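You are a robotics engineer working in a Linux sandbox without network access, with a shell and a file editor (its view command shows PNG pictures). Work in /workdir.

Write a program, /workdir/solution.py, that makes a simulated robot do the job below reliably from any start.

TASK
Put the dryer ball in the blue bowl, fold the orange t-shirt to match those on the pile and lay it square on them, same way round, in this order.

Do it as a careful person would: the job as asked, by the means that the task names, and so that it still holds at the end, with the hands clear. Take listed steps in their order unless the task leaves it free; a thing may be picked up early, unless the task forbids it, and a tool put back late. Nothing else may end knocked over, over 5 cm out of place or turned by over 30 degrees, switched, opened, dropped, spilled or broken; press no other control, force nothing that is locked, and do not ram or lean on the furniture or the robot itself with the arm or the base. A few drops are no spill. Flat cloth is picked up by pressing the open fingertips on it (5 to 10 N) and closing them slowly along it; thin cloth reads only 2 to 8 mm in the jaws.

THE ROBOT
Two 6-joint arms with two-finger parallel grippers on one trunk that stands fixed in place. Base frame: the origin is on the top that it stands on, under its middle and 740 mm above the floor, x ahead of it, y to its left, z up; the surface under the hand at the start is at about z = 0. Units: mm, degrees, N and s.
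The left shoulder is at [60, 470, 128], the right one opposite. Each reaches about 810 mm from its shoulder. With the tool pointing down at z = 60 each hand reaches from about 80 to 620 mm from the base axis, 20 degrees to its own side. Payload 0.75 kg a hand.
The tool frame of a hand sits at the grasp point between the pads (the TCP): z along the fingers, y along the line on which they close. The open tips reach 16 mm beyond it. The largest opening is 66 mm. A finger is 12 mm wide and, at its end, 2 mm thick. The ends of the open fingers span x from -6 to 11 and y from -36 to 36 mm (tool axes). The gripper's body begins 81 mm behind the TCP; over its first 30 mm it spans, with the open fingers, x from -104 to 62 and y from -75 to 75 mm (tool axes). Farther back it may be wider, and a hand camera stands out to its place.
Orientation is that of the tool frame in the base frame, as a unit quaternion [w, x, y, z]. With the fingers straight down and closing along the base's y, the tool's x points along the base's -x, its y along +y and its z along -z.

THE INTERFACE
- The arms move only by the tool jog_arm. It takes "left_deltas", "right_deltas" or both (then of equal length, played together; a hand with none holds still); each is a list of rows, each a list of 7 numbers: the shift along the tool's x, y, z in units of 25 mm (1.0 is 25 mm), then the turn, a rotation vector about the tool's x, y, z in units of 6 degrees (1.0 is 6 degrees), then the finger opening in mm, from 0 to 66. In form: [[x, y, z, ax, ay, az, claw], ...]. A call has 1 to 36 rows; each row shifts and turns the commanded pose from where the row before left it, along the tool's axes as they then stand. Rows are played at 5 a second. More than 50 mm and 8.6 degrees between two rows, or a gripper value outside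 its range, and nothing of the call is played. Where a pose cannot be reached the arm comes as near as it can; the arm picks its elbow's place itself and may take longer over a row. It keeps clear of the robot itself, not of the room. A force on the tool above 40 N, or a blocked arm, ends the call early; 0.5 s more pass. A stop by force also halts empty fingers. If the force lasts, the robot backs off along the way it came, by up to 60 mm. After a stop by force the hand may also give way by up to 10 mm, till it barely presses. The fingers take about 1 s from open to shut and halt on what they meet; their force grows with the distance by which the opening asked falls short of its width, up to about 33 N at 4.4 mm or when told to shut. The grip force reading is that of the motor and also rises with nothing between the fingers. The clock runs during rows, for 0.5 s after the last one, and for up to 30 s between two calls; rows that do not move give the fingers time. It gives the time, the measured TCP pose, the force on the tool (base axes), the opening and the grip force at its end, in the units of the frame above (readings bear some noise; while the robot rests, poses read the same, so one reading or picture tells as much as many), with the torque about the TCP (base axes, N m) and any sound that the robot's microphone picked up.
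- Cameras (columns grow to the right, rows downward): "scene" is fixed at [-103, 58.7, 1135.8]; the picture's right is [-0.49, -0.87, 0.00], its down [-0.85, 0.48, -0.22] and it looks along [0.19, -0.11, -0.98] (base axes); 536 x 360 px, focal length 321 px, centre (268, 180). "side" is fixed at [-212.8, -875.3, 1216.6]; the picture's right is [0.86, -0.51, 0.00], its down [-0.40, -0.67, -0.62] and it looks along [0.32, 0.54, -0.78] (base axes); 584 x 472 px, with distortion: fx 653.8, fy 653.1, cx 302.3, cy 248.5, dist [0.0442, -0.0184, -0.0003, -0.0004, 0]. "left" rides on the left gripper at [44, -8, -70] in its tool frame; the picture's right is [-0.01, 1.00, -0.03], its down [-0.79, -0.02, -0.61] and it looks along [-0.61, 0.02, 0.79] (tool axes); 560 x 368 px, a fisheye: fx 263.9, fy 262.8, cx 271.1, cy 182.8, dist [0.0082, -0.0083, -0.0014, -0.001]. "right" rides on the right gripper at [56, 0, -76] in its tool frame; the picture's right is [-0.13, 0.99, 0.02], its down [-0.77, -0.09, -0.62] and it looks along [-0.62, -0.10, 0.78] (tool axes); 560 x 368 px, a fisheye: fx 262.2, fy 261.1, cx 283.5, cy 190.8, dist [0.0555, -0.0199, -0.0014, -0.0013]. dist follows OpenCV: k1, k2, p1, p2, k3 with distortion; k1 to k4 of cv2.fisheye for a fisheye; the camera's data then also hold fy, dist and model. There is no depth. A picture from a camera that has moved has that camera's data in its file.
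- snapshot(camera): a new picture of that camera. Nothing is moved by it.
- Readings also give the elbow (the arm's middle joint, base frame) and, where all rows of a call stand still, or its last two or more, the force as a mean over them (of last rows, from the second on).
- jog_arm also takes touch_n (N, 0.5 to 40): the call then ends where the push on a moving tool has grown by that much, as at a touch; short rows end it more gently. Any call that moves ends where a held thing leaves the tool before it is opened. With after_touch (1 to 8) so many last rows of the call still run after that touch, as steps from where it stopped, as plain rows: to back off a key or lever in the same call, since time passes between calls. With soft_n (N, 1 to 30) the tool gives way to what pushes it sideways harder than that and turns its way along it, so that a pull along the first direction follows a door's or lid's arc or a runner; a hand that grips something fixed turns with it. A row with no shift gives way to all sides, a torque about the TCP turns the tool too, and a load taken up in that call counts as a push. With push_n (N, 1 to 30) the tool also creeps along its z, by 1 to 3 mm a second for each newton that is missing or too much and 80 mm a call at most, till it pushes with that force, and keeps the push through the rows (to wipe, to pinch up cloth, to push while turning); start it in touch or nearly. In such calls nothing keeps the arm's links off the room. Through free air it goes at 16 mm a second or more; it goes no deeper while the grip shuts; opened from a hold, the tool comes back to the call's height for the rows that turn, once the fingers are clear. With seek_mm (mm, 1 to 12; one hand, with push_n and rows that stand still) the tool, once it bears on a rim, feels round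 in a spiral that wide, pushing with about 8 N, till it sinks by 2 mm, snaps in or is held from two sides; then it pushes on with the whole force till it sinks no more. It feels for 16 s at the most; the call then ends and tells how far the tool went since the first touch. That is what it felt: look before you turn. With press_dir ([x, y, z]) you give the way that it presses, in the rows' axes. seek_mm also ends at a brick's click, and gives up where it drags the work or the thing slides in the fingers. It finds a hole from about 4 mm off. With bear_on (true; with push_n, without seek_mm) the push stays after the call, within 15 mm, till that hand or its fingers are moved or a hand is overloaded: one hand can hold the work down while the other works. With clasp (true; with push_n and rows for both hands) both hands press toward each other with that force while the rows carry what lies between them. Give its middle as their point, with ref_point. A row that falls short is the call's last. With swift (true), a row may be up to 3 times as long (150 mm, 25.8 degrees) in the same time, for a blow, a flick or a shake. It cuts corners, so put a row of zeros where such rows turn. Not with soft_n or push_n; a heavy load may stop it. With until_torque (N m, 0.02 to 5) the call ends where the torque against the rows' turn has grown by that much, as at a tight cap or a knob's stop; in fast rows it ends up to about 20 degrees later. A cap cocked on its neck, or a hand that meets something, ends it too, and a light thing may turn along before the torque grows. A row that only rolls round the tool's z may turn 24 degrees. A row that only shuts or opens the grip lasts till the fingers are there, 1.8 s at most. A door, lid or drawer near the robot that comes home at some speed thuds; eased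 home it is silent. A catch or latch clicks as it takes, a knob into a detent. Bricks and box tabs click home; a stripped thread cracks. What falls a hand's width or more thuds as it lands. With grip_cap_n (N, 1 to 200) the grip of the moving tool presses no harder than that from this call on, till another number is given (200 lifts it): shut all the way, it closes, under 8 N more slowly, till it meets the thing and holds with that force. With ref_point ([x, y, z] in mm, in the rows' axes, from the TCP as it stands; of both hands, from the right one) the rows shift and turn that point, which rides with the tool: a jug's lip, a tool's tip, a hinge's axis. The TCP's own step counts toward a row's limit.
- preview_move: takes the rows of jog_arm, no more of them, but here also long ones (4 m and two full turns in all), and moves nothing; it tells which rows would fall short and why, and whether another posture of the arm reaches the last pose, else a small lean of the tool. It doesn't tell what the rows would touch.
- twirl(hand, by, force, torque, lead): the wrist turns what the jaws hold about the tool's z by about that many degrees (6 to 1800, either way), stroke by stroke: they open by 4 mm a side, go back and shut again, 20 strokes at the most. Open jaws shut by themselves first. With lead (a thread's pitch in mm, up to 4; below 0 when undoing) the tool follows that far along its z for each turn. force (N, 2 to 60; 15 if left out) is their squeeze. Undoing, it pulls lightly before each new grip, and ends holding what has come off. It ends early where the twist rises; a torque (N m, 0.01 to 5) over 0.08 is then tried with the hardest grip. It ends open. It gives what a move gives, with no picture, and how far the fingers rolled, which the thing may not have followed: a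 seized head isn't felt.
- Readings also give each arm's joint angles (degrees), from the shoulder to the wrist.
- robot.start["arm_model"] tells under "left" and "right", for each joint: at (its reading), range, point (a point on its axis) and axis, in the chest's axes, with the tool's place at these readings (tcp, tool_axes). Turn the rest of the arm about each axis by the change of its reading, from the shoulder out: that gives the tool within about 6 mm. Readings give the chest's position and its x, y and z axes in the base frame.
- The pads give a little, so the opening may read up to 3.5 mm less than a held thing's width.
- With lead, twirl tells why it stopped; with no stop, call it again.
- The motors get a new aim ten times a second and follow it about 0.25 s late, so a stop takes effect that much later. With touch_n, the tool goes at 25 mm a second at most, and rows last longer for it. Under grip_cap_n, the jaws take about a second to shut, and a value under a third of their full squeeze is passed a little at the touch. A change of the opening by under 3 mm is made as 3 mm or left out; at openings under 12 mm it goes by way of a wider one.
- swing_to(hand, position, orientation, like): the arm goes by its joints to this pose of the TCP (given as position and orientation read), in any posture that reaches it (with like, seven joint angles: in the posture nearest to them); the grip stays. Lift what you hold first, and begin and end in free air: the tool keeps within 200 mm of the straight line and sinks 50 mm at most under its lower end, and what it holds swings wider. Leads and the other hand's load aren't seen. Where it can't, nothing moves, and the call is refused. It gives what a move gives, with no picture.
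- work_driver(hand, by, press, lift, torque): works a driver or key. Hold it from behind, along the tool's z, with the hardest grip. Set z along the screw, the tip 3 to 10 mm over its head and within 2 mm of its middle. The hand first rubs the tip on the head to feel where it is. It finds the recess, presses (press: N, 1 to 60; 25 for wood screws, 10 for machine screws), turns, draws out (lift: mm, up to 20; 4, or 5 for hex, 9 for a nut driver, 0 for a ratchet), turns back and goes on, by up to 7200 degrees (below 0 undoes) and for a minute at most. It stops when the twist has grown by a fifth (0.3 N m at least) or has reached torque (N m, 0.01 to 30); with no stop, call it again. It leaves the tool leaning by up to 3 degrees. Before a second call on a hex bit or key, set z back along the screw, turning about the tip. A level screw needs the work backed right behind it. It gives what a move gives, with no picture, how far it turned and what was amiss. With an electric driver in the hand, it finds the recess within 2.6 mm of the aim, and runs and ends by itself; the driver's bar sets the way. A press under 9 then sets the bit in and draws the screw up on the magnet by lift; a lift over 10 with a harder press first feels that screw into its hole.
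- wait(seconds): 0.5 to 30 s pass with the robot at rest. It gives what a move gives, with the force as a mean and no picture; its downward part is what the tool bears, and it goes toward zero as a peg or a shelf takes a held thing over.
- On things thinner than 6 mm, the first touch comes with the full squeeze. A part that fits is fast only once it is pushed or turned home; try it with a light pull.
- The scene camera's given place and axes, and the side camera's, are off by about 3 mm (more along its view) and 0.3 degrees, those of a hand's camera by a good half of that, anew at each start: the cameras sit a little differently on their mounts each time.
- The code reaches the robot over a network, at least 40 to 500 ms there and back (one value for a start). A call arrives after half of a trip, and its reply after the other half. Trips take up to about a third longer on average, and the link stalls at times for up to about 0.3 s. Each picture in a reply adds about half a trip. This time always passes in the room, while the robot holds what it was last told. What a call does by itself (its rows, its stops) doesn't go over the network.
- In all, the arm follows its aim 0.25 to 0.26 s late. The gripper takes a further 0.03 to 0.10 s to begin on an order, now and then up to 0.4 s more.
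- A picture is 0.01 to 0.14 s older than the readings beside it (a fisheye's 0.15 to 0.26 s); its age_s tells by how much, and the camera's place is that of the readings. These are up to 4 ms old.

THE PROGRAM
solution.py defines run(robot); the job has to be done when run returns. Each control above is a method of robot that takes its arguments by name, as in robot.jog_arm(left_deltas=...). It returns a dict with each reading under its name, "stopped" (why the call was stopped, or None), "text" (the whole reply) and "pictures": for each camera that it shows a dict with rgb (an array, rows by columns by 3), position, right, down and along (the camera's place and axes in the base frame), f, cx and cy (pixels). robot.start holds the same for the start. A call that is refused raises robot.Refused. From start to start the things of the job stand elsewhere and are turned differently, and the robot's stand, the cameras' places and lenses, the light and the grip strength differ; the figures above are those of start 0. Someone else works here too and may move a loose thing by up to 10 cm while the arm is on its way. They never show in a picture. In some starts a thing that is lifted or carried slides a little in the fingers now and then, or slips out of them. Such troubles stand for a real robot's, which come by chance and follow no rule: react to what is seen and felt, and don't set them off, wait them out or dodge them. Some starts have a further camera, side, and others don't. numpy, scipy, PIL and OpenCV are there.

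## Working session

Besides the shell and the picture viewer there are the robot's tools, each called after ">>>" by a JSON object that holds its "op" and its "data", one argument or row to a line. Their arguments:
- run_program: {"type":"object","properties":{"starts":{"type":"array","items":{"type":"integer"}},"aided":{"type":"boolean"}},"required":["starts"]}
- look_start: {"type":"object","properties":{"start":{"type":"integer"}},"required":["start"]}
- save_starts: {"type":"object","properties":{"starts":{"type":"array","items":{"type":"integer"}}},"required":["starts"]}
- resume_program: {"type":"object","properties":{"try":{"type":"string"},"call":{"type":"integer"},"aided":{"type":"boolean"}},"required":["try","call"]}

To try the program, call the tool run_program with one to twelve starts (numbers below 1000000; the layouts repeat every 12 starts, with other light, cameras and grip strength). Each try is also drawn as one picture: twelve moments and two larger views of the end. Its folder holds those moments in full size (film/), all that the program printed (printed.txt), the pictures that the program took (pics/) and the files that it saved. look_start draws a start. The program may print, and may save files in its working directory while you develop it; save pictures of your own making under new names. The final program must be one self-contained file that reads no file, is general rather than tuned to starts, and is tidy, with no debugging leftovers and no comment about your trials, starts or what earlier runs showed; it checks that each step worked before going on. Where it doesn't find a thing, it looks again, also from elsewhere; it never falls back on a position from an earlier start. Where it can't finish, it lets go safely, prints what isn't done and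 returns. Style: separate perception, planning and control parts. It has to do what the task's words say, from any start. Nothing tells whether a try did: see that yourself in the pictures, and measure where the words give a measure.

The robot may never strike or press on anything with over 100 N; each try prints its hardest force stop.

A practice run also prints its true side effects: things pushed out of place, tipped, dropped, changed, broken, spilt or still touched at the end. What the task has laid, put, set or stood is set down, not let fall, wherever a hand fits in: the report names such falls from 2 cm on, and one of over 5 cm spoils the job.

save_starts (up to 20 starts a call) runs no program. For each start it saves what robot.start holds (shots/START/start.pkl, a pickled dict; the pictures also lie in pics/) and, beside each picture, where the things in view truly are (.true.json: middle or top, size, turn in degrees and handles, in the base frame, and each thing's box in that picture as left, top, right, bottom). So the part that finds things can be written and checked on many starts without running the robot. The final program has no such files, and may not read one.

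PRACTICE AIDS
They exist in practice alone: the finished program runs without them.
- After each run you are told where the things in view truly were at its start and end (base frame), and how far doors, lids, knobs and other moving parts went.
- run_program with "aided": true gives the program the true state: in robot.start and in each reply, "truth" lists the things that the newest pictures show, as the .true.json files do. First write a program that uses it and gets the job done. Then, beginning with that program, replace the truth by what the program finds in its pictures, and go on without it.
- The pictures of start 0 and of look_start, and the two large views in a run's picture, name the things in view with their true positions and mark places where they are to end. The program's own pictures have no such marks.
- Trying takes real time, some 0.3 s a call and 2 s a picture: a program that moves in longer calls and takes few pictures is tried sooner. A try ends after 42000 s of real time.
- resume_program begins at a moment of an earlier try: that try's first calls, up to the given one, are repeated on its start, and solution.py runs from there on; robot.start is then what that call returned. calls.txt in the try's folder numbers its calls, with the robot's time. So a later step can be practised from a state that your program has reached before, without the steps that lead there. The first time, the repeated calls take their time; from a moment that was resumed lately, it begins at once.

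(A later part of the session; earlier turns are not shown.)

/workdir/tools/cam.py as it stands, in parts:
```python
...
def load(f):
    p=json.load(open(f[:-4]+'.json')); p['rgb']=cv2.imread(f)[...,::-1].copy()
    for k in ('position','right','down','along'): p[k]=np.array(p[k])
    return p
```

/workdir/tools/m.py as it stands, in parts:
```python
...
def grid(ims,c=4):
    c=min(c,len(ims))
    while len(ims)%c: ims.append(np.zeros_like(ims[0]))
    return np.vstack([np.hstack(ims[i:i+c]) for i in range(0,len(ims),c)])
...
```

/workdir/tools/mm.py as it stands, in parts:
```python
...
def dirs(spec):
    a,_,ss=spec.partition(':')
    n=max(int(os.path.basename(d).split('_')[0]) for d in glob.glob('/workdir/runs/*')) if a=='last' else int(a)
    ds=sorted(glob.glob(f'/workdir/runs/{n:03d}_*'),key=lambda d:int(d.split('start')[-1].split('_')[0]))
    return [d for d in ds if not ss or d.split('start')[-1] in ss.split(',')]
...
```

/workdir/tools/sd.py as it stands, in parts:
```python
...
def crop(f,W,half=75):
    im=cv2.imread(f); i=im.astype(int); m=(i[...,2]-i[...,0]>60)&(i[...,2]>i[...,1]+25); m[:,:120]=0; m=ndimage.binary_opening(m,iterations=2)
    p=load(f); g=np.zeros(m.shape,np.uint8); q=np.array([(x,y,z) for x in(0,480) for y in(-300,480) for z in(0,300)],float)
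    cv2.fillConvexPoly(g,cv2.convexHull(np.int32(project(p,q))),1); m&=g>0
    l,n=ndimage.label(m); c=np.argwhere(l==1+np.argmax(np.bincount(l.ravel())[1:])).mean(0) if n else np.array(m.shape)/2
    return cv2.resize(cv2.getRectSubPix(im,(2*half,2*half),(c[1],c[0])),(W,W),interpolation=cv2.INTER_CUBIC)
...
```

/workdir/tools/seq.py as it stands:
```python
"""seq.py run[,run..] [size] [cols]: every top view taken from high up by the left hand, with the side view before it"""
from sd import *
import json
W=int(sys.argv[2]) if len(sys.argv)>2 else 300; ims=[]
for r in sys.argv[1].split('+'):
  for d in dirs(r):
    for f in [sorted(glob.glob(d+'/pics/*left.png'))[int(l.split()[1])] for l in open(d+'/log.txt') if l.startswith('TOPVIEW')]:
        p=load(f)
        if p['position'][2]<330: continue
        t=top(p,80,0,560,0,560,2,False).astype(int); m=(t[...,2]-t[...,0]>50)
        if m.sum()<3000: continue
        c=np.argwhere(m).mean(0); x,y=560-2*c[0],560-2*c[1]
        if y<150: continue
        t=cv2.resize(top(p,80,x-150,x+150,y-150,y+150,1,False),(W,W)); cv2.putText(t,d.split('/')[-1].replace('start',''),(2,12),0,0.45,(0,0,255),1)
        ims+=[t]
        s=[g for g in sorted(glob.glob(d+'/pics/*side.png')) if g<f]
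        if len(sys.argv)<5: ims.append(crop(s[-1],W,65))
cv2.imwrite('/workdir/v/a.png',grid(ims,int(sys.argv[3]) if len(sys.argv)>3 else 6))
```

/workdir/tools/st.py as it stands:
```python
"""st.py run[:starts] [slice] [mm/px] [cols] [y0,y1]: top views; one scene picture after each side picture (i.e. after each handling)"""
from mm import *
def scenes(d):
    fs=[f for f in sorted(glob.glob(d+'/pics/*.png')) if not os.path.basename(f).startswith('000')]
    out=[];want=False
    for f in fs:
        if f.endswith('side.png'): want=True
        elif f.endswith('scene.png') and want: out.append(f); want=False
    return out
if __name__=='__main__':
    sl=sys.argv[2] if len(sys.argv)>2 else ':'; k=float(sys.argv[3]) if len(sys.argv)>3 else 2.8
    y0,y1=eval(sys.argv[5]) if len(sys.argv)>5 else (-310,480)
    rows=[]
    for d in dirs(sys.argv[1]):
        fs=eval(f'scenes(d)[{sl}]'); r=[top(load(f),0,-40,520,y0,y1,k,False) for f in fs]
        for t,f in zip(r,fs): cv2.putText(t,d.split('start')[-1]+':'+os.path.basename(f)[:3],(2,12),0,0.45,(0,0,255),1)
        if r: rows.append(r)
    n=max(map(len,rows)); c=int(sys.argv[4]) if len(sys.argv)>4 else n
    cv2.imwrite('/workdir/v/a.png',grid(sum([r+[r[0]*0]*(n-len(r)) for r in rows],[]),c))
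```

>>> {"op": "run_program", "data": {
  "starts": [252,253,254,255,256,257,258,259,260,261,262,263]
}}

```text
start 252: the program ran to its end; ended at 427 s after 222 calls; force stops 0; side effects: none; picture: runs/037_start252/film.png
truly, at the start (base frame, mm): dryer ball middle [100.0, 258.0, 27.0], turned 71.0 degrees; blue bowl top [272.0, -494.0, 3.0], turned 97.0 degrees; orange t-shirt middle [270.0, -110.0, 20.0], its own corners (two of the hem, then the upper outer ends) [[311.0, -109.0, 2.0], [319.0, -85.0, 1.0], [238.0, -19.0, 1.0], [392.0, -172.0, 1.0]], the middle of its top edge [281.0, -158.0, 1.0], 28% lying open; enamel bowl middle [272.0, -494.0, 19.0], turned 97.0 degrees; folded t-shirt middle [336.0, 383.0, 51.0], turned 91.0 degrees; folded t-shirt middle [328.0, 375.0, 30.0], turned 92.0 degrees; folded t-shirt middle [334.0, 384.0, 10.0], turned 89.0 degrees
truly, at the end (base frame, mm): dryer ball middle [277.0, -496.0, 31.0], turned -20.0 degrees; blue bowl top [272.0, -494.0, 3.0], turned 97.0 degrees; orange t-shirt middle [342.0, 379.0, 75.0], its own corners (two of the hem, then the upper outer ends) [[258.0, 349.0, 67.0], [252.0, 398.0, 78.0], [330.0, 327.0, 78.0], [330.0, 441.0, 71.0]], the middle of its top edge [232.0, 368.0, 63.0], 26% lying open; folded t-shirt middle [321.0, 380.0, 51.0], turned 96.0 degrees; enamel bowl middle [272.0, -494.0, 19.0], turned 97.0 degrees; folded t-shirt middle [325.0, 370.0, 30.0], turned 93.0 degrees; folded t-shirt middle [330.0, 376.0, 10.0], turned 91.0 degrees; side brush middle [265.0, 832.0, 41.0], turned 88.0 degrees; side brush middle [105.0, 838.0, 41.0], turned 88.0 degrees

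start 253: the program ran to its end; ended at 302 s after 201 calls; force stops 0; side effects: none; picture: runs/037_start253/film.png
truly, at the start (base frame, mm): dryer ball middle [56.0, 200.0, 26.0], turned -123.0 degrees; blue bowl top [237.0, -402.0, 3.0], turned 83.0 degrees; orange t-shirt middle [157.0, -86.0, 20.0], its own corners (two of the hem, then the upper outer ends) [[199.0, -91.0, 2.0], [209.0, -69.0, 0.0], [139.0, 8.0, 0.0], [269.0, -166.0, 1.0]], the middle of its top edge [161.0, -135.0, 0.0], 28% lying open; enamel bowl middle [237.0, -402.0, 20.0], turned 83.0 degrees; folded t-shirt middle [291.0, 293.0, 51.0], turned 96.0 degrees; folded t-shirt middle [285.0, 283.0, 30.0], turned 97.0 degrees; folded t-shirt middle [289.0, 289.0, 9.0], turned 95.0 degrees; side brush middle [284.0, 767.0, 39.0], turned 84.0 degrees
truly, at the end (base frame, mm): dryer ball middle [241.0, -406.0, 30.0], turned -132.0 degrees; blue bowl top [238.0, -403.0, 3.0], turned 82.0 degrees; orange t-shirt middle [297.0, 299.0, 75.0], its own corners (two of the hem, then the upper outer ends) [[196.0, 247.0, 69.0], [217.0, 306.0, 69.0], [276.0, 329.0, 87.0], [279.0, 337.0, 69.0]], the middle of its top edge [190.0, 272.0, 65.0], 27% lying open; enamel bowl middle [238.0, -403.0, 20.0], turned 82.0 degrees; folded t-shirt middle [287.0, 290.0, 51.0], turned 94.0 degrees; folded t-shirt middle [287.0, 280.0, 30.0], turned 96.0 degrees; folded t-shirt middle [292.0, 284.0, 9.0], turned 94.0 degrees; side brush middle [284.0, 767.0, 39.0], turned 84.0 degrees; side brush middle [125.0, 784.0, 39.0], turned 84.0 degrees

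start 254: the program ran to its end; ended at 375 s after 227 calls; force stops 0; side effects: none; picture: runs/037_start254/film.png
truly, at the start (base frame, mm): dryer ball middle [105.0, 292.0, 21.0], turned 118.0 degrees; blue bowl top [294.0, -416.0, -2.0], turned 52.0 degrees; orange t-shirt middle [205.0, -49.0, 15.0], its own corners (two of the hem, then the upper outer ends) [[239.0, -72.0, -4.0], [259.0, -58.0, -4.0], [233.0, 43.0, -5.0], [267.0, -171.0, -4.0]], the middle of its top edge [185.0, -94.0, -5.0], 29% lying open; enamel bowl middle [294.0, -416.0, 13.0], turned 52.0 degrees; folded t-shirt middle [301.0, 358.0, 46.0], turned 93.0 degrees; folded t-shirt middle [294.0, 351.0, 25.0], turned 95.0 degrees; folded t-shirt middle [300.0, 360.0, 4.0], turned 92.0 degrees
truly, at the end (base frame, mm): dryer ball middle [291.0, -417.0, 25.0], turned 42.0 degrees; blue bowl top [294.0, -416.0, -2.0], turned 52.0 degrees; orange t-shirt middle [313.0, 344.0, 70.0], its own corners (two of the hem, then the upper outer ends) [[244.0, 335.0, 68.0], [225.0, 372.0, 64.0], [309.0, 302.0, 69.0], [268.0, 366.0, 74.0]], the middle of its top edge [201.0, 337.0, 58.0], 27% lying open; enamel bowl middle [294.0, -416.0, 13.0], turned 52.0 degrees; folded t-shirt middle [300.0, 355.0, 46.0], turned 97.0 degrees; folded t-shirt middle [293.0, 344.0, 25.0], turned 98.0 degrees; folded t-shirt middle [298.0, 350.0, 4.0], turned 96.0 degrees; side brush middle [196.0, 818.0, 36.0], turned 92.0 degrees

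start 255: the program ran to its end; ended at 350 s after 222 calls; force stops 0; side effects: none; picture: runs/037_start255/film.png
truly, at the start (base frame, mm): dryer ball middle [18.0, 328.0, 21.0], turned -59.0 degrees; blue bowl top [158.0, -292.0, 0.0], turned 103.0 degrees; orange t-shirt middle [242.0, -38.0, 17.0], its own corners (two of the hem, then the upper outer ends) [[281.0, -51.0, -1.0], [296.0, -32.0, -2.0], [244.0, 59.0, -3.0], [334.0, -139.0, -2.0]], the middle of its top edge [235.0, -86.0, -3.0], 29% lying open; folded t-shirt middle [233.0, 254.0, 48.0], turned 107.0 degrees; folded t-shirt middle [229.0, 243.0, 27.0], turned 108.0 degrees; folded t-shirt middle [232.0, 250.0, 6.0], turned 105.0 degrees; enamel bowl middle [158.0, -292.0, 17.0], turned 103.0 degrees
truly, at the end (base frame, mm): dryer ball middle [155.0, -297.0, 25.0], turned -58.0 degrees; blue bowl top [158.0, -292.0, 0.0], turned 103.0 degrees; orange t-shirt middle [251.0, 245.0, 72.0], its own corners (two of the hem, then the upper outer ends) [[163.0, 215.0, 68.0], [149.0, 278.0, 69.0], [255.0, 170.0, 81.0], [246.0, 299.0, 63.0]], the middle of its top edge [155.0, 217.0, 62.0], 27% lying open; folded t-shirt middle [235.0, 250.0, 48.0], turned 102.0 degrees; folded t-shirt middle [230.0, 239.0, 27.0], turned 103.0 degrees; folded t-shirt middle [234.0, 246.0, 6.0], turned 100.0 degrees; enamel bowl middle [158.0, -292.0, 17.0], turned 103.0 degrees; side brush middle [139.0, 863.0, 34.0], turned 95.0 degrees

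start 256: the program ran to its end; ended at 382 s after 225 calls; force stops 0; side effects: none; picture: runs/037_start256/film.png
truly, at the start (base frame, mm): dryer ball middle [73.0, 311.0, 24.0], turned 72.0 degrees; blue bowl top [357.0, -252.0, 4.0], turned 75.0 degrees; orange t-shirt middle [249.0, 45.0, 21.0], its own corners (two of the hem, then the upper outer ends) [[280.0, 17.0, 2.0], [301.0, 28.0, 1.0], [290.0, 132.0, 1.0], [293.0, -85.0, 2.0]], the middle of its top edge [224.0, 3.0, 1.0], 28% lying open; enamel bowl middle [357.0, -252.0, 20.0], turned 75.0 degrees; folded t-shirt middle [284.0, 332.0, 52.0], turned 89.0 degrees; folded t-shirt middle [276.0, 326.0, 31.0], turned 90.0 degrees; folded t-shirt middle [283.0, 334.0, 10.0], turned 88.0 degrees
truly, at the end (base frame, mm): dryer ball middle [350.0, -246.0, 30.0], turned 67.0 degrees; blue bowl top [357.0, -251.0, 4.0], turned 75.0 degrees; orange t-shirt middle [288.0, 336.0, 76.0], its own corners (two of the hem, then the upper outer ends) [[197.0, 318.0, 74.0], [206.0, 349.0, 72.0], [282.0, 278.0, 77.0], [279.0, 393.0, 71.0]], the middle of its top edge [175.0, 326.0, 63.0], 25% lying open; folded t-shirt middle [286.0, 328.0, 52.0], turned 88.0 degrees; folded t-shirt middle [278.0, 322.0, 31.0], turned 89.0 degrees; folded t-shirt middle [285.0, 326.0, 10.0], turned 87.0 degrees; enamel bowl middle [357.0, -251.0, 20.0], turned 75.0 degrees

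start 257: the program ran to its end; ended at 361 s after 219 calls; force stops 0; side effects: none; picture: runs/037_start257/film.png
truly, at the start (base frame, mm): dryer ball middle [72.0, 268.0, 24.0], turned 17.0 degrees; blue bowl top [266.0, -323.0, 2.0], turned 69.0 degrees; orange t-shirt middle [296.0, -90.0, 18.0], its own corners (two of the hem, then the upper outer ends) [[328.0, -117.0, 0.0], [349.0, -104.0, -1.0], [333.0, -1.0, -1.0], [346.0, -218.0, -1.0]], the middle of its top edge [272.0, -133.0, -1.0], 29% lying open; enamel bowl middle [266.0, -323.0, 17.0], turned 69.0 degrees; folded t-shirt middle [307.0, 313.0, 50.0], turned 84.0 degrees; folded t-shirt middle [301.0, 312.0, 28.0], turned 85.0 degrees; folded t-shirt middle [308.0, 320.0, 8.0], turned 82.0 degrees
truly, at the end (base frame, mm): dryer ball middle [259.0, -323.0, 27.0], turned -25.0 degrees; blue bowl top [266.0, -323.0, 2.0], turned 69.0 degrees; orange t-shirt middle [323.0, 306.0, 74.0], its own corners (two of the hem, then the upper outer ends) [[238.0, 295.0, 78.0], [247.0, 319.0, 73.0], [320.0, 262.0, 73.0], [288.0, 365.0, 69.0]], the middle of its top edge [221.0, 302.0, 62.0], 24% lying open; folded t-shirt middle [308.0, 309.0, 50.0], turned 86.0 degrees; folded t-shirt middle [304.0, 306.0, 28.0], turned 87.0 degrees; enamel bowl middle [266.0, -323.0, 17.0], turned 69.0 degrees; folded t-shirt middle [310.0, 312.0, 8.0], turned 85.0 degrees; side brush middle [228.0, 834.0, 35.0], turned 89.0 degrees

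start 258: the program ran to its end; ended at 381 s after 230 calls; force stops 0; side effects: none; picture: runs/037_start258/film.png
truly, at the start (base frame, mm): dryer ball middle [23.0, 187.0, 17.0], turned -88.0 degrees; blue bowl top [364.0, -310.0, -6.0], turned 94.0 degrees; orange t-shirt middle [180.0, -134.0, 11.0], its own corners (two of the hem, then the upper outer ends) [[211.0, -162.0, -7.0], [232.0, -150.0, -8.0], [219.0, -46.0, -9.0], [226.0, -264.0, -8.0]], the middle of its top edge [155.0, -177.0, -8.0], 28% lying open; enamel bowl middle [364.0, -310.0, 11.0], turned 94.0 degrees; folded t-shirt middle [313.0, 358.0, 42.0], turned 102.0 degrees; folded t-shirt middle [307.0, 350.0, 21.0], turned 103.0 degrees; folded t-shirt middle [311.0, 355.0, 0.0], turned 100.0 degrees
truly, at the end (base frame, mm): dryer ball middle [351.0, -295.0, 21.0], turned -115.0 degrees; blue bowl top [359.0, -301.0, -6.0], turned 97.0 degrees; orange t-shirt middle [321.0, 361.0, 66.0], its own corners (two of the hem, then the upper outer ends) [[248.0, 308.0, 63.0], [253.0, 363.0, 56.0], [277.0, 357.0, 68.0], [279.0, 297.0, 73.0]], the middle of its top edge [211.0, 324.0, 54.0], 27% lying open; folded t-shirt middle [297.0, 350.0, 42.0], turned 106.0 degrees; folded t-shirt middle [303.0, 345.0, 21.0], turned 103.0 degrees; folded t-shirt middle [308.0, 346.0, 0.0], turned 101.0 degrees; enamel bowl middle [359.0, -301.0, 11.0], turned 97.0 degrees; side brush middle [273.0, 803.0, 33.0], turned 87.0 degrees; side brush middle [114.0, 812.0, 33.0], turned 87.0 degrees

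start 259: the program ran to its end; ended at 374 s after 239 calls; force stops 0; side effects: none; picture: runs/037_start259/film.png
truly, at the start (base frame, mm): dryer ball middle [33.0, 269.0, 16.0], turned -140.0 degrees; blue bowl top [150.0, -222.0, -6.0], turned 103.0 degrees; orange t-shirt middle [242.0, 55.0, 11.0], its own corners (two of the hem, then the upper outer ends) [[281.0, 40.0, -7.0], [297.0, 59.0, -8.0], [248.0, 151.0, -9.0], [330.0, -50.0, -8.0]], the middle of its top edge [233.0, 7.0, -8.0], 29% lying open; folded t-shirt middle [318.0, 385.0, 42.0], turned 100.0 degrees; folded t-shirt middle [312.0, 374.0, 21.0], turned 101.0 degrees; folded t-shirt middle [316.0, 382.0, 0.0], turned 98.0 degrees; enamel bowl middle [150.0, -222.0, 9.0], turned 103.0 degrees
truly, at the end (base frame, mm): dryer ball middle [145.0, -218.0, 20.0], turned -137.0 degrees; blue bowl top [150.0, -222.0, -6.0], turned 103.0 degrees; orange t-shirt middle [316.0, 375.0, 68.0], its own corners (two of the hem, then the upper outer ends) [[232.0, 331.0, 66.0], [233.0, 356.0, 65.0], [328.0, 317.0, 68.0], [288.0, 426.0, 62.0]], the middle of its top edge [210.0, 347.0, 54.0], 25% lying open; folded t-shirt middle [316.0, 377.0, 42.0], turned 100.0 degrees; folded t-shirt middle [312.0, 367.0, 21.0], turned 102.0 degrees; folded t-shirt middle [316.0, 369.0, 0.0], turned 100.0 degrees; enamel bowl middle [150.0, -222.0, 9.0], turned 103.0 degrees

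start 260: the program ran to its end; ended at 421 s after 248 calls; force stops 0; side effects: none; picture: runs/037_start260/film.png
truly, at the start (base frame, mm): dryer ball middle [11.0, 204.0, 25.0], turned -77.0 degrees; blue bowl top [224.0, -253.0, 3.0], turned 101.0 degrees; orange t-shirt middle [243.0, 22.0, 20.0], its own corners (two of the hem, then the upper outer ends) [[284.0, 13.0, 1.0], [297.0, 34.0, 0.0], [236.0, 118.0, 0.0], [346.0, -69.0, 1.0]], the middle of its top edge [242.0, -27.0, 0.0], 29% lying open; enamel bowl middle [224.0, -253.0, 19.0], turned 101.0 degrees; folded t-shirt middle [305.0, 393.0, 51.0], turned 89.0 degrees; folded t-shirt middle [297.0, 386.0, 30.0], turned 90.0 degrees; folded t-shirt middle [305.0, 394.0, 9.0], turned 88.0 degrees
truly, at the end (base frame, mm): dryer ball middle [225.0, -239.0, 29.0], turned -80.0 degrees; blue bowl top [225.0, -251.0, 3.0], turned 105.0 degrees; orange t-shirt middle [315.0, 367.0, 76.0], its own corners (two of the hem, then the upper outer ends) [[250.0, 354.0, 71.0], [252.0, 386.0, 67.0], [291.0, 354.0, 95.0], [251.0, 368.0, 76.0]], the middle of its top edge [195.0, 368.0, 63.0], 26% lying open; folded t-shirt middle [302.0, 373.0, 51.0], turned 91.0 degrees; folded t-shirt middle [295.0, 365.0, 30.0], turned 92.0 degrees; folded t-shirt middle [300.0, 370.0, 9.0], turned 90.0 degrees; enamel bowl middle [225.0, -251.0, 19.0], turned 105.0 degrees

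start 261: the program ran to its end; ended at 293 s after 185 calls; force stops 0; side effects: none; picture: runs/037_start261/film.png
truly, at the start (base frame, mm): dryer ball middle [-4.0, 279.0, 23.0], turned 82.0 degrees; blue bowl top [240.0, -349.0, 2.0], turned 61.0 degrees; orange t-shirt middle [230.0, 13.0, 19.0], its own corners (two of the hem, then the upper outer ends) [[270.0, 0.0, 1.0], [285.0, 20.0, -1.0], [231.0, 109.0, -1.0], [325.0, -87.0, 0.0]], the middle of its top edge [225.0, -36.0, -1.0], 29% lying open; enamel bowl middle [240.0, -349.0, 18.0], turned 61.0 degrees; folded t-shirt middle [204.0, 274.0, 50.0], turned 92.0 degrees; folded t-shirt middle [196.0, 268.0, 29.0], turned 93.0 degrees; folded t-shirt middle [204.0, 277.0, 8.0], turned 90.0 degrees
truly, at the end (base frame, mm): dryer ball middle [240.0, -340.0, 27.0], turned 60.0 degrees; blue bowl top [240.0, -349.0, 2.0], turned 61.0 degrees; orange t-shirt middle [214.0, 281.0, 74.0], its own corners (two of the hem, then the upper outer ends) [[121.0, 243.0, 69.0], [134.0, 300.0, 71.0], [202.0, 232.0, 73.0], [196.0, 319.0, 74.0]], the middle of its top edge [106.0, 253.0, 66.0], 27% lying open; enamel bowl middle [240.0, -349.0, 18.0], turned 61.0 degrees; folded t-shirt middle [202.0, 273.0, 50.0], turned 92.0 degrees; folded t-shirt middle [195.0, 267.0, 29.0], turned 93.0 degrees; folded t-shirt middle [203.0, 275.0, 8.0], turned 90.0 degrees; side brush middle [192.0, 840.0, 39.0], turned 91.0 degrees

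start 262: the program ran to its end; ended at 299 s after 196 calls; force stops 0; side effects: none; picture: runs/037_start262/film.png
truly, at the start (base frame, mm): dryer ball middle [-5.0, 331.0, 19.0], turned 40.0 degrees; blue bowl top [257.0, -308.0, -2.0], turned 53.0 degrees; orange t-shirt middle [179.0, -21.0, 15.0], its own corners (two of the hem, then the upper outer ends) [[221.0, -27.0, -3.0], [232.0, -6.0, -4.0], [165.0, 74.0, -5.0], [289.0, -104.0, -4.0]], the middle of its top edge [182.0, -70.0, -4.0], 29% lying open; folded t-shirt middle [281.0, 317.0, 46.0], turned 80.0 degrees; folded t-shirt middle [275.0, 320.0, 25.0], turned 81.0 degrees; enamel bowl middle [257.0, -308.0, 15.0], turned 53.0 degrees; folded t-shirt middle [282.0, 324.0, 4.0], turned 79.0 degrees
truly, at the end (base frame, mm): dryer ball middle [259.0, -302.0, 23.0], turned 80.0 degrees; blue bowl top [257.0, -307.0, -2.0], turned 54.0 degrees; orange t-shirt middle [294.0, 318.0, 70.0], its own corners (two of the hem, then the upper outer ends) [[213.0, 327.0, 65.0], [217.0, 343.0, 70.0], [302.0, 284.0, 75.0], [261.0, 304.0, 75.0]], the middle of its top edge [184.0, 326.0, 58.0], 25% lying open; folded t-shirt middle [280.0, 317.0, 46.0], turned 80.0 degrees; folded t-shirt middle [275.0, 320.0, 25.0], turned 81.0 degrees; folded t-shirt middle [282.0, 325.0, 4.0], turned 79.0 degrees; enamel bowl middle [257.0, -307.0, 15.0], turned 54.0 degrees; side brush middle [211.0, 829.0, 36.0], turned 90.0 degrees

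start 263: the program ran to its end; ended at 343 s after 225 calls; force stops 0; side effects: none; picture: runs/037_start263/film.png
truly, at the start (base frame, mm): dryer ball middle [52.0, 163.0, 23.0], turned 119.0 degrees; blue bowl top [221.0, -325.0, 0.0], turned 64.0 degrees; orange t-shirt middle [160.0, -83.0, 17.0], its own corners (two of the hem, then the upper outer ends) [[192.0, -110.0, -1.0], [213.0, -98.0, -3.0], [197.0, 6.0, -3.0], [210.0, -211.0, -2.0]], the middle of its top edge [136.0, -127.0, -3.0], 29% lying open; enamel bowl middle [221.0, -325.0, 17.0], turned 64.0 degrees; folded t-shirt middle [272.0, 296.0, 48.0], turned 105.0 degrees; folded t-shirt middle [267.0, 287.0, 27.0], turned 106.0 degrees; folded t-shirt middle [271.0, 292.0, 6.0], turned 104.0 degrees
truly, at the end (base frame, mm): dryer ball middle [221.0, -326.0, 27.0], turned 125.0 degrees; blue bowl top [221.0, -325.0, 0.0], turned 64.0 degrees; orange t-shirt middle [285.0, 289.0, 71.0], its own corners (two of the hem, then the upper outer ends) [[202.0, 241.0, 70.0], [200.0, 283.0, 70.0], [293.0, 251.0, 74.0], [243.0, 283.0, 72.0]], the middle of its top edge [192.0, 268.0, 60.0], 26% lying open; folded t-shirt middle [271.0, 291.0, 48.0], turned 104.0 degrees; enamel bowl middle [221.0, -325.0, 17.0], turned 64.0 degrees; folded t-shirt middle [269.0, 284.0, 27.0], turned 107.0 degrees; folded t-shirt middle [273.0, 288.0, 6.0], turned 104.0 degrees; side brush middle [192.0, 838.0, 34.0], turned 91.0 degrees
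```

```bash
cd /workdir; tools/pr 037; tools/ev 037; cat runs/037_start*/printed.txt; cd tools; rm -f ../v/a.png; python seq.py 037 300 4 1
```

```text
252 strip 73+84 80+84 80+83 parcel L229 W171 h180 final L228 W181 a2 [-3 -1]
253 strip 76+110 91+92 94+91 parcel L227 W188 h179 final L225 W196 a1 [-6 1]
254 strip 68+80 85+84 86+88 parcel L225 W189 h174 final L226 W194 a-1 [ 0 -5]
255 strip 76+79 90+81 89+80 parcel L222 W192 h171 final L220 W194 a-3 [0 0]
256 strip 78+77 82+83 83+82 parcel L227 W171 h177 final L226 W175 a2 [-7 10]
257 strip 80+70 77+74 74+81 parcel L228 W159 h176 final L224 W168 a5 [0 2]
258 strip 61+84 84+83 92+85 parcel L222 W183 h175 final L221 W190 a6 [2 5]
259 strip 76+81 82+83 79+88 parcel L221 W172 h172 final L224 W177 a6 [-9 -1]
260 strip 63+78 79+74 82+77 parcel L232 W163 h184 final L230 W187 a-1 [-3 -2]
261 strip 56+113 88+97 101+79 parcel L221 W190 h173 final L218 W199 a4 [0 9]
262 strip 76+79 81+80 84+85 parcel L224 W174 h173 final L217 W182 a2 [3 5]
263 strip 71+93 84+84 88+86 parcel L229 W176 h179 final L226 W183 a-2 [-1 -2]
252 shift -4;shift -101;shift -101;shift -2;
253 shift -0;shift -52;shift -52;shift 1;
254 shift -0;shift -78;shift -78;shift -2;
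255 shift 0;shift -42;shift -42;shift -4;
256 shift -0;shift -47;shift -47;shift -4;
257 shift -0;shift -38;shift -38;shift -4;
258 shift -0;shift -106;shift -106;shift -1;
259 shift 0;shift -105;shift -105;shift -7;
260 shift 16;shift -85;shift -85;shift -3;
261 shift -0;shift -0;
262 shift -0;shift -0;
263 shift -0;shift -75;shift -75;shift -2;
```

View /workdir/v/a.png

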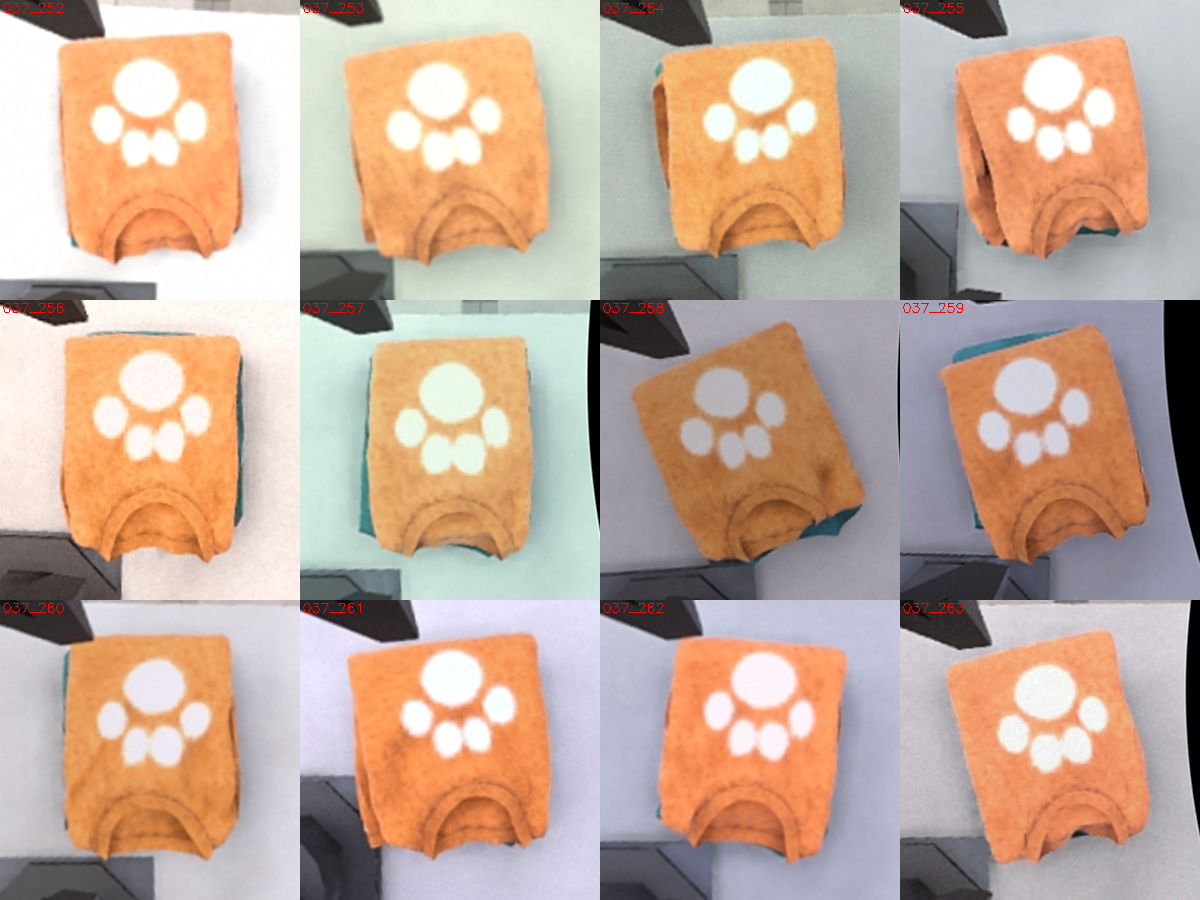

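```bash
cd /workdir/tools; rm -f ../v/a.png; for k in 255 261 254 253; do grep -h '^body' ../runs/037_start$k/log.txt | tail -1 | sed -E 's/np.float64//g; s/([0-9]\.[0-9][0-9])[0-9]*/\1/g'; done; python st.py 037:255,261,254,253 1:-2 2.0 0 -230,230 2>/dev/null || python st.py 037:255,261,254,253 1:7 2.0 6 -230,230
```

```text
body Body(frame=F([ 65.7 -29.4],-2.0), width=(315.45), match=(0.95))
body Body(frame=F([75.9 -6.5],4.0), width=(312.09), match=(0.90))
body Body(frame=F([75.7 -7.6],4.0), width=(313.70), match=(0.94))
body Body(frame=F([88.9 -6.7],-3.0), width=(318.50), match=(0.94))
```

View /workdir/v/a.png

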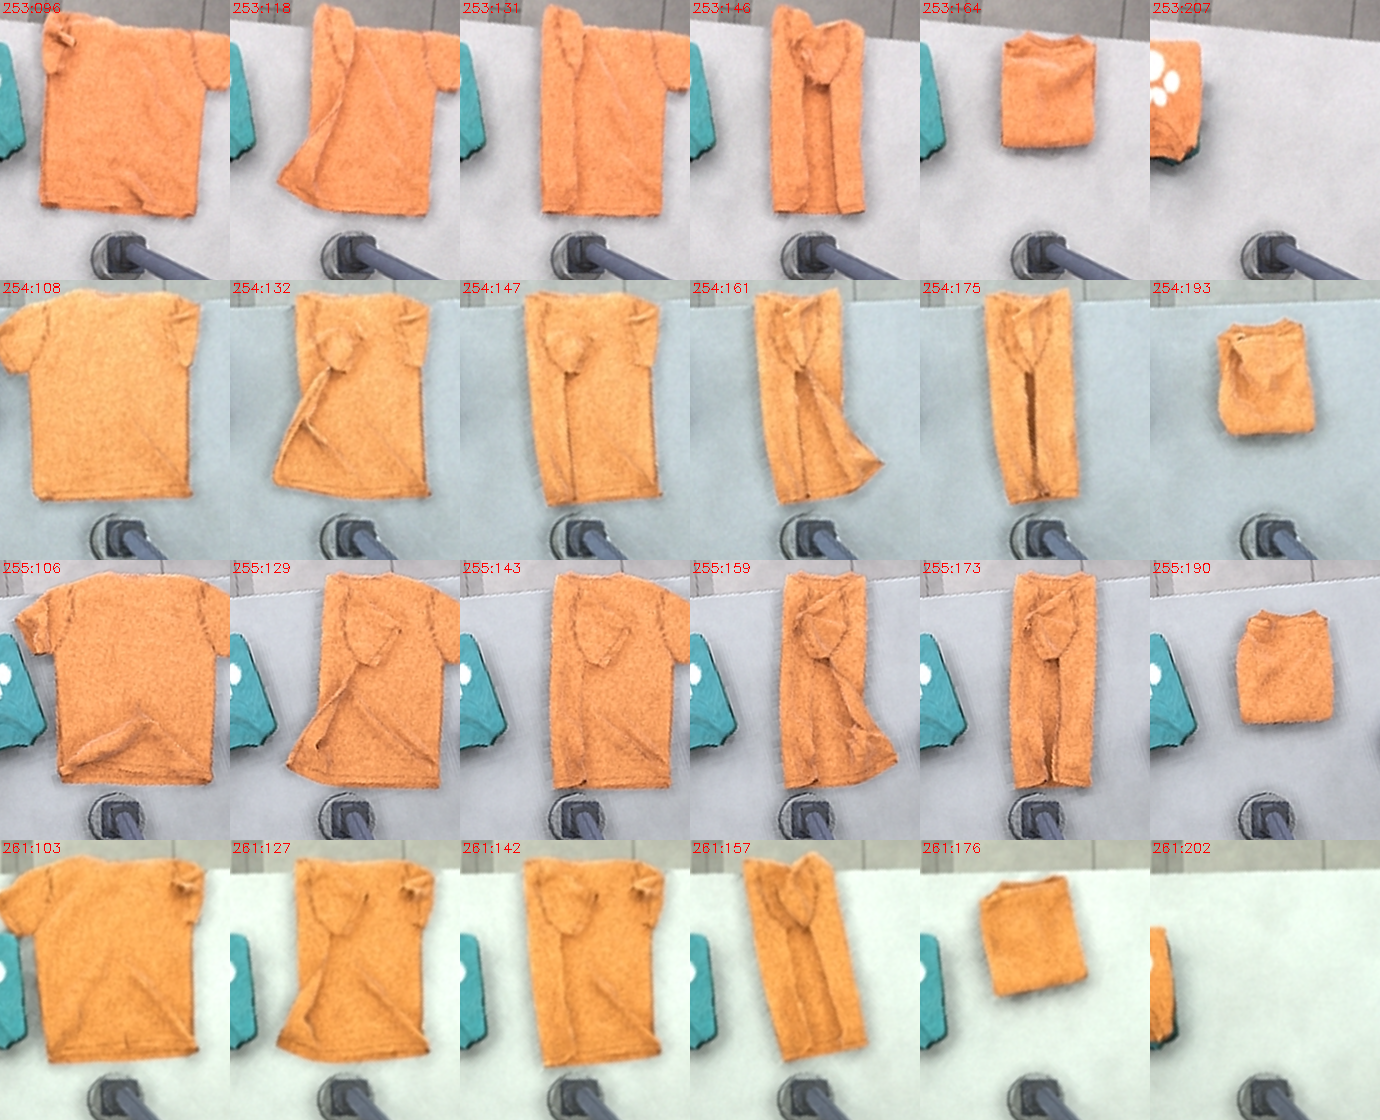

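```bash
cd /workdir/tools; rm -f ../v/a.png; cat > hf.py <<'E'
"""hf.py run:starts[+run:starts]: strip, lifted hem (left, right cam), release side view, parcel, plough views"""
from st import *
from sd import crop
ims=[]; W=250
for r in sys.argv[1].split('+'):
  for d in dirs(r):
    fs=sorted(glob.glob(d+'/pics/*.png')); cam=[f.split('_')[-1][:-4] for f in fs]
    i=[k for k in range(len(fs)-7) if cam[k:k+7]==['scene','left','right','scene','left','right','side']][-1]
    T=lambda f:cv2.resize(top(load(f),10,40,520,-240,240,1,False),(W,W),interpolation=cv2.INTER_AREA)
    R=lambda f:cv2.resize(cv2.imread(f)[:,96:464],(W,W),interpolation=cv2.INTER_AREA)
    t=T(fs[i-1]); cv2.putText(t,d.split('start')[-1],(2,12),0,0.45,(0,0,255),1)
    j=[k for k in range(i+7,len(fs)-4) if cam[k:k+4]==['scene','left','right','scene']][0]
    ims+=[t,T(fs[i+3]),crop(fs[i+6],W,85),cv2.resize(top(load(fs[i+7]),14,170,470,-170,130,1,False),(W,W)),R(fs[j+1]),R(fs[j+2])]
cv2.imwrite('/workdir/v/a.png',grid(ims,6))
E
python hf.py 037:255,254,261,252+036:243; for k in 255 254 252; do awk '/^PROF strip/{f=1} f' ../runs/037_start$k/log.txt | grep -v '^  ' | head -9 | cut -c1-150; done
```

```text
PROF strip 76+79 90+81 89+80
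[152 238s/900] fold_in_half/take l[86 38 48] e[ 2 -2 6] F[ 1 -2 3] w27.5 L12 | r[ 77 -95 47] e[3 0 5] F[0 0 4] w34.8 L13
[156 240s/913] pinch/press l[85 37 2] e[ 3 -4 6] F[ 0 -1 8] w27.5 L13 | r[ 74 -93 3] e[4 3 6] F[0 1 8] w34.8 L14
[157 242s/932] take/pinch l[87 25 2] e[ 3 -2 6] F[-2 10 10] w2.0 L13 | r[ 86 -88 3] e[0 2 6] F[-2 -4 6] w2.8 L14
[158 245s/953] fold_in_half/carry l[101 25 192] e[ -1 1 -12] F[ 0 -2 -5] w2.0 L12 | r[104 -89 196] e[-1 1 -9] F[ 0 0 -5] w2.8 L12
[162 250s/1009] fold_in_half/lay l[365 23 31] e[2 0 1] F[-15 12 1] w2.0 L40 | r[363 -94 31] e[2 2 1] F[-10 -6 0] w2.8 L41
[164 252s/1026] _lg/let_go l[365 22 30] e[ 2 -1 0] F[-14 13 0] w24.0 L41 | r[364 -94 31] e[2 2 1] F[-8 -5 0] w23.8 L41
[165 253s/1038] _lg/let_go l[379 28 81] e[ 1 -1 -13] F[ 16 -14 0] w24.0 L39 | r[ 376 -103 77] e[ -1 -1 -14] F[ 1 2 -5] w23.8 L42
[166 257s/1047] look_at_shirt/park l[339 497 192] e[-1 -3 -6] F[ 5 0 -2] w24.0 L2 | r[ 340 -498 193] e[ 0 2 -5] F[ 0 0 -5] w23.8 L1
PROF strip 68+80 85+84 86+88
[154 250s/903] fold_in_half/take l[81 44 48] e[ 2 -3 6] F[ 1 -2 3] w34.2 L15 | r[ 95 -73 45] e[3 0 3] F[-1 2 4] w33.1 L13
[158 252s/913] pinch/press l[82 46 3] e[ 4 -4 7] F[ 0 -1 6] w34.2 L15 | r[ 94 -70 3] e[5 4 6] F[ 1 0 10] w33.1 L13
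[159 253s/923] pinch/press l[82 45 3] e[ 4 -5 10] F[ 0 -1 9] w34.2 L15
[160 255s/945] take/pinch l[91 41 2] e[-3 -5 10] F[-3 7 12] w3.6 L15 | r[104 -65 3] e[0 3 6] F[-3 -8 12] w2.5 L14
[161 258s/971] fold_in_half/carry l[109 45 196] e[-1 1 -9] F[ 0 0 -5] w3.4 L13 | r[121 -67 192] e[ -1 -1 -12] F[ 1 0 -4] w2.3 L12
[165 263s/1021] fold_in_half/lay l[373 67 32] e[-2 -1 2] F[-12 9 1] w3.4 L40 | r[383 -46 30] e[-1 -1 0] F[-14 -11 1] w2.3 L40
[167 264s/1037] _lg/let_go l[373 67 32] e[-1 -1 3] F[-13 9 2] w24.5 L40 | r[383 -45 30] e[-1 0 0] F[-14 -12 2] w24.5 L41
[168 266s/1051] _lg/let_go l[388 76 82] e[ -2 1 -10] F[-2 2 -4] w24.5 L41 | r[400 -51 80] e[ 0 0 -14] F[18 14 -1] w24.5 L39
PROF strip 73+84 80+84 80+83
[147 277s/876] fold_in_half/take l[85 53 47] e[ 1 -2 5] F[ 1 -1 2] w33.2 L16 | r[ 99 -75 43] e[ 4 -2 1] F[0 1 3] w33.9 L15
[151 281s/886] pinch/press l[86 52 4] e[ 2 -4 8] F[ 0 -1 7] w33.2 L16 | r[ 97 -68 4] e[5 4 7] F[ 1 -1 15] w33.6 L16
[152 283s/908] take/pinch l[94 48 4] e[-5 -4 8] F[-3 6 9] w4.5 L16 | r[105 -62 5] e[-2 3 8] F[-3 -8 15] w3.5 L16
[153 285s/933] fold_in_half/carry l[112 52 196] e[-3 2 -9] F[ 1 -1 -3] w4.5 L14 | r[124 -67 191] e[ -1 -1 -14] F[ 0 1 -5] w2.4 L13
[157 292s/993] fold_in_half/lay l[379 71 33] e[-4 0 3] F[-10 7 1] w4.5 L41 | r[391 -51 28] e[ 1 -1 -1] F[-16 -11 0] w2.4 L41
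[159 298s/1054] _lg/let_go l[380 70 33] e[-3 0 3] F[-3 2 2] w24.5 L42 | r[392 -51 28] e[ 1 0 -1] F[-4 -5 1] w23.4 L41
[160 300s/1070] _lg/let_go l[395 78 91] e[-2 1 -2] F[-9 6 -1] w24.5 L42 | r[406 -57 78] e[ 0 0 -16] F[18 14 0] w23.4 L39
[161 304s/1074] look_at_shirt/park l[337 501 191] e[-3 1 -7] F[ 3 0 -2] w24.5 L1 | r[ 340 -501 191] e[ 0 -1 -7] F[ 2 1 -3] w23.4 L1
```

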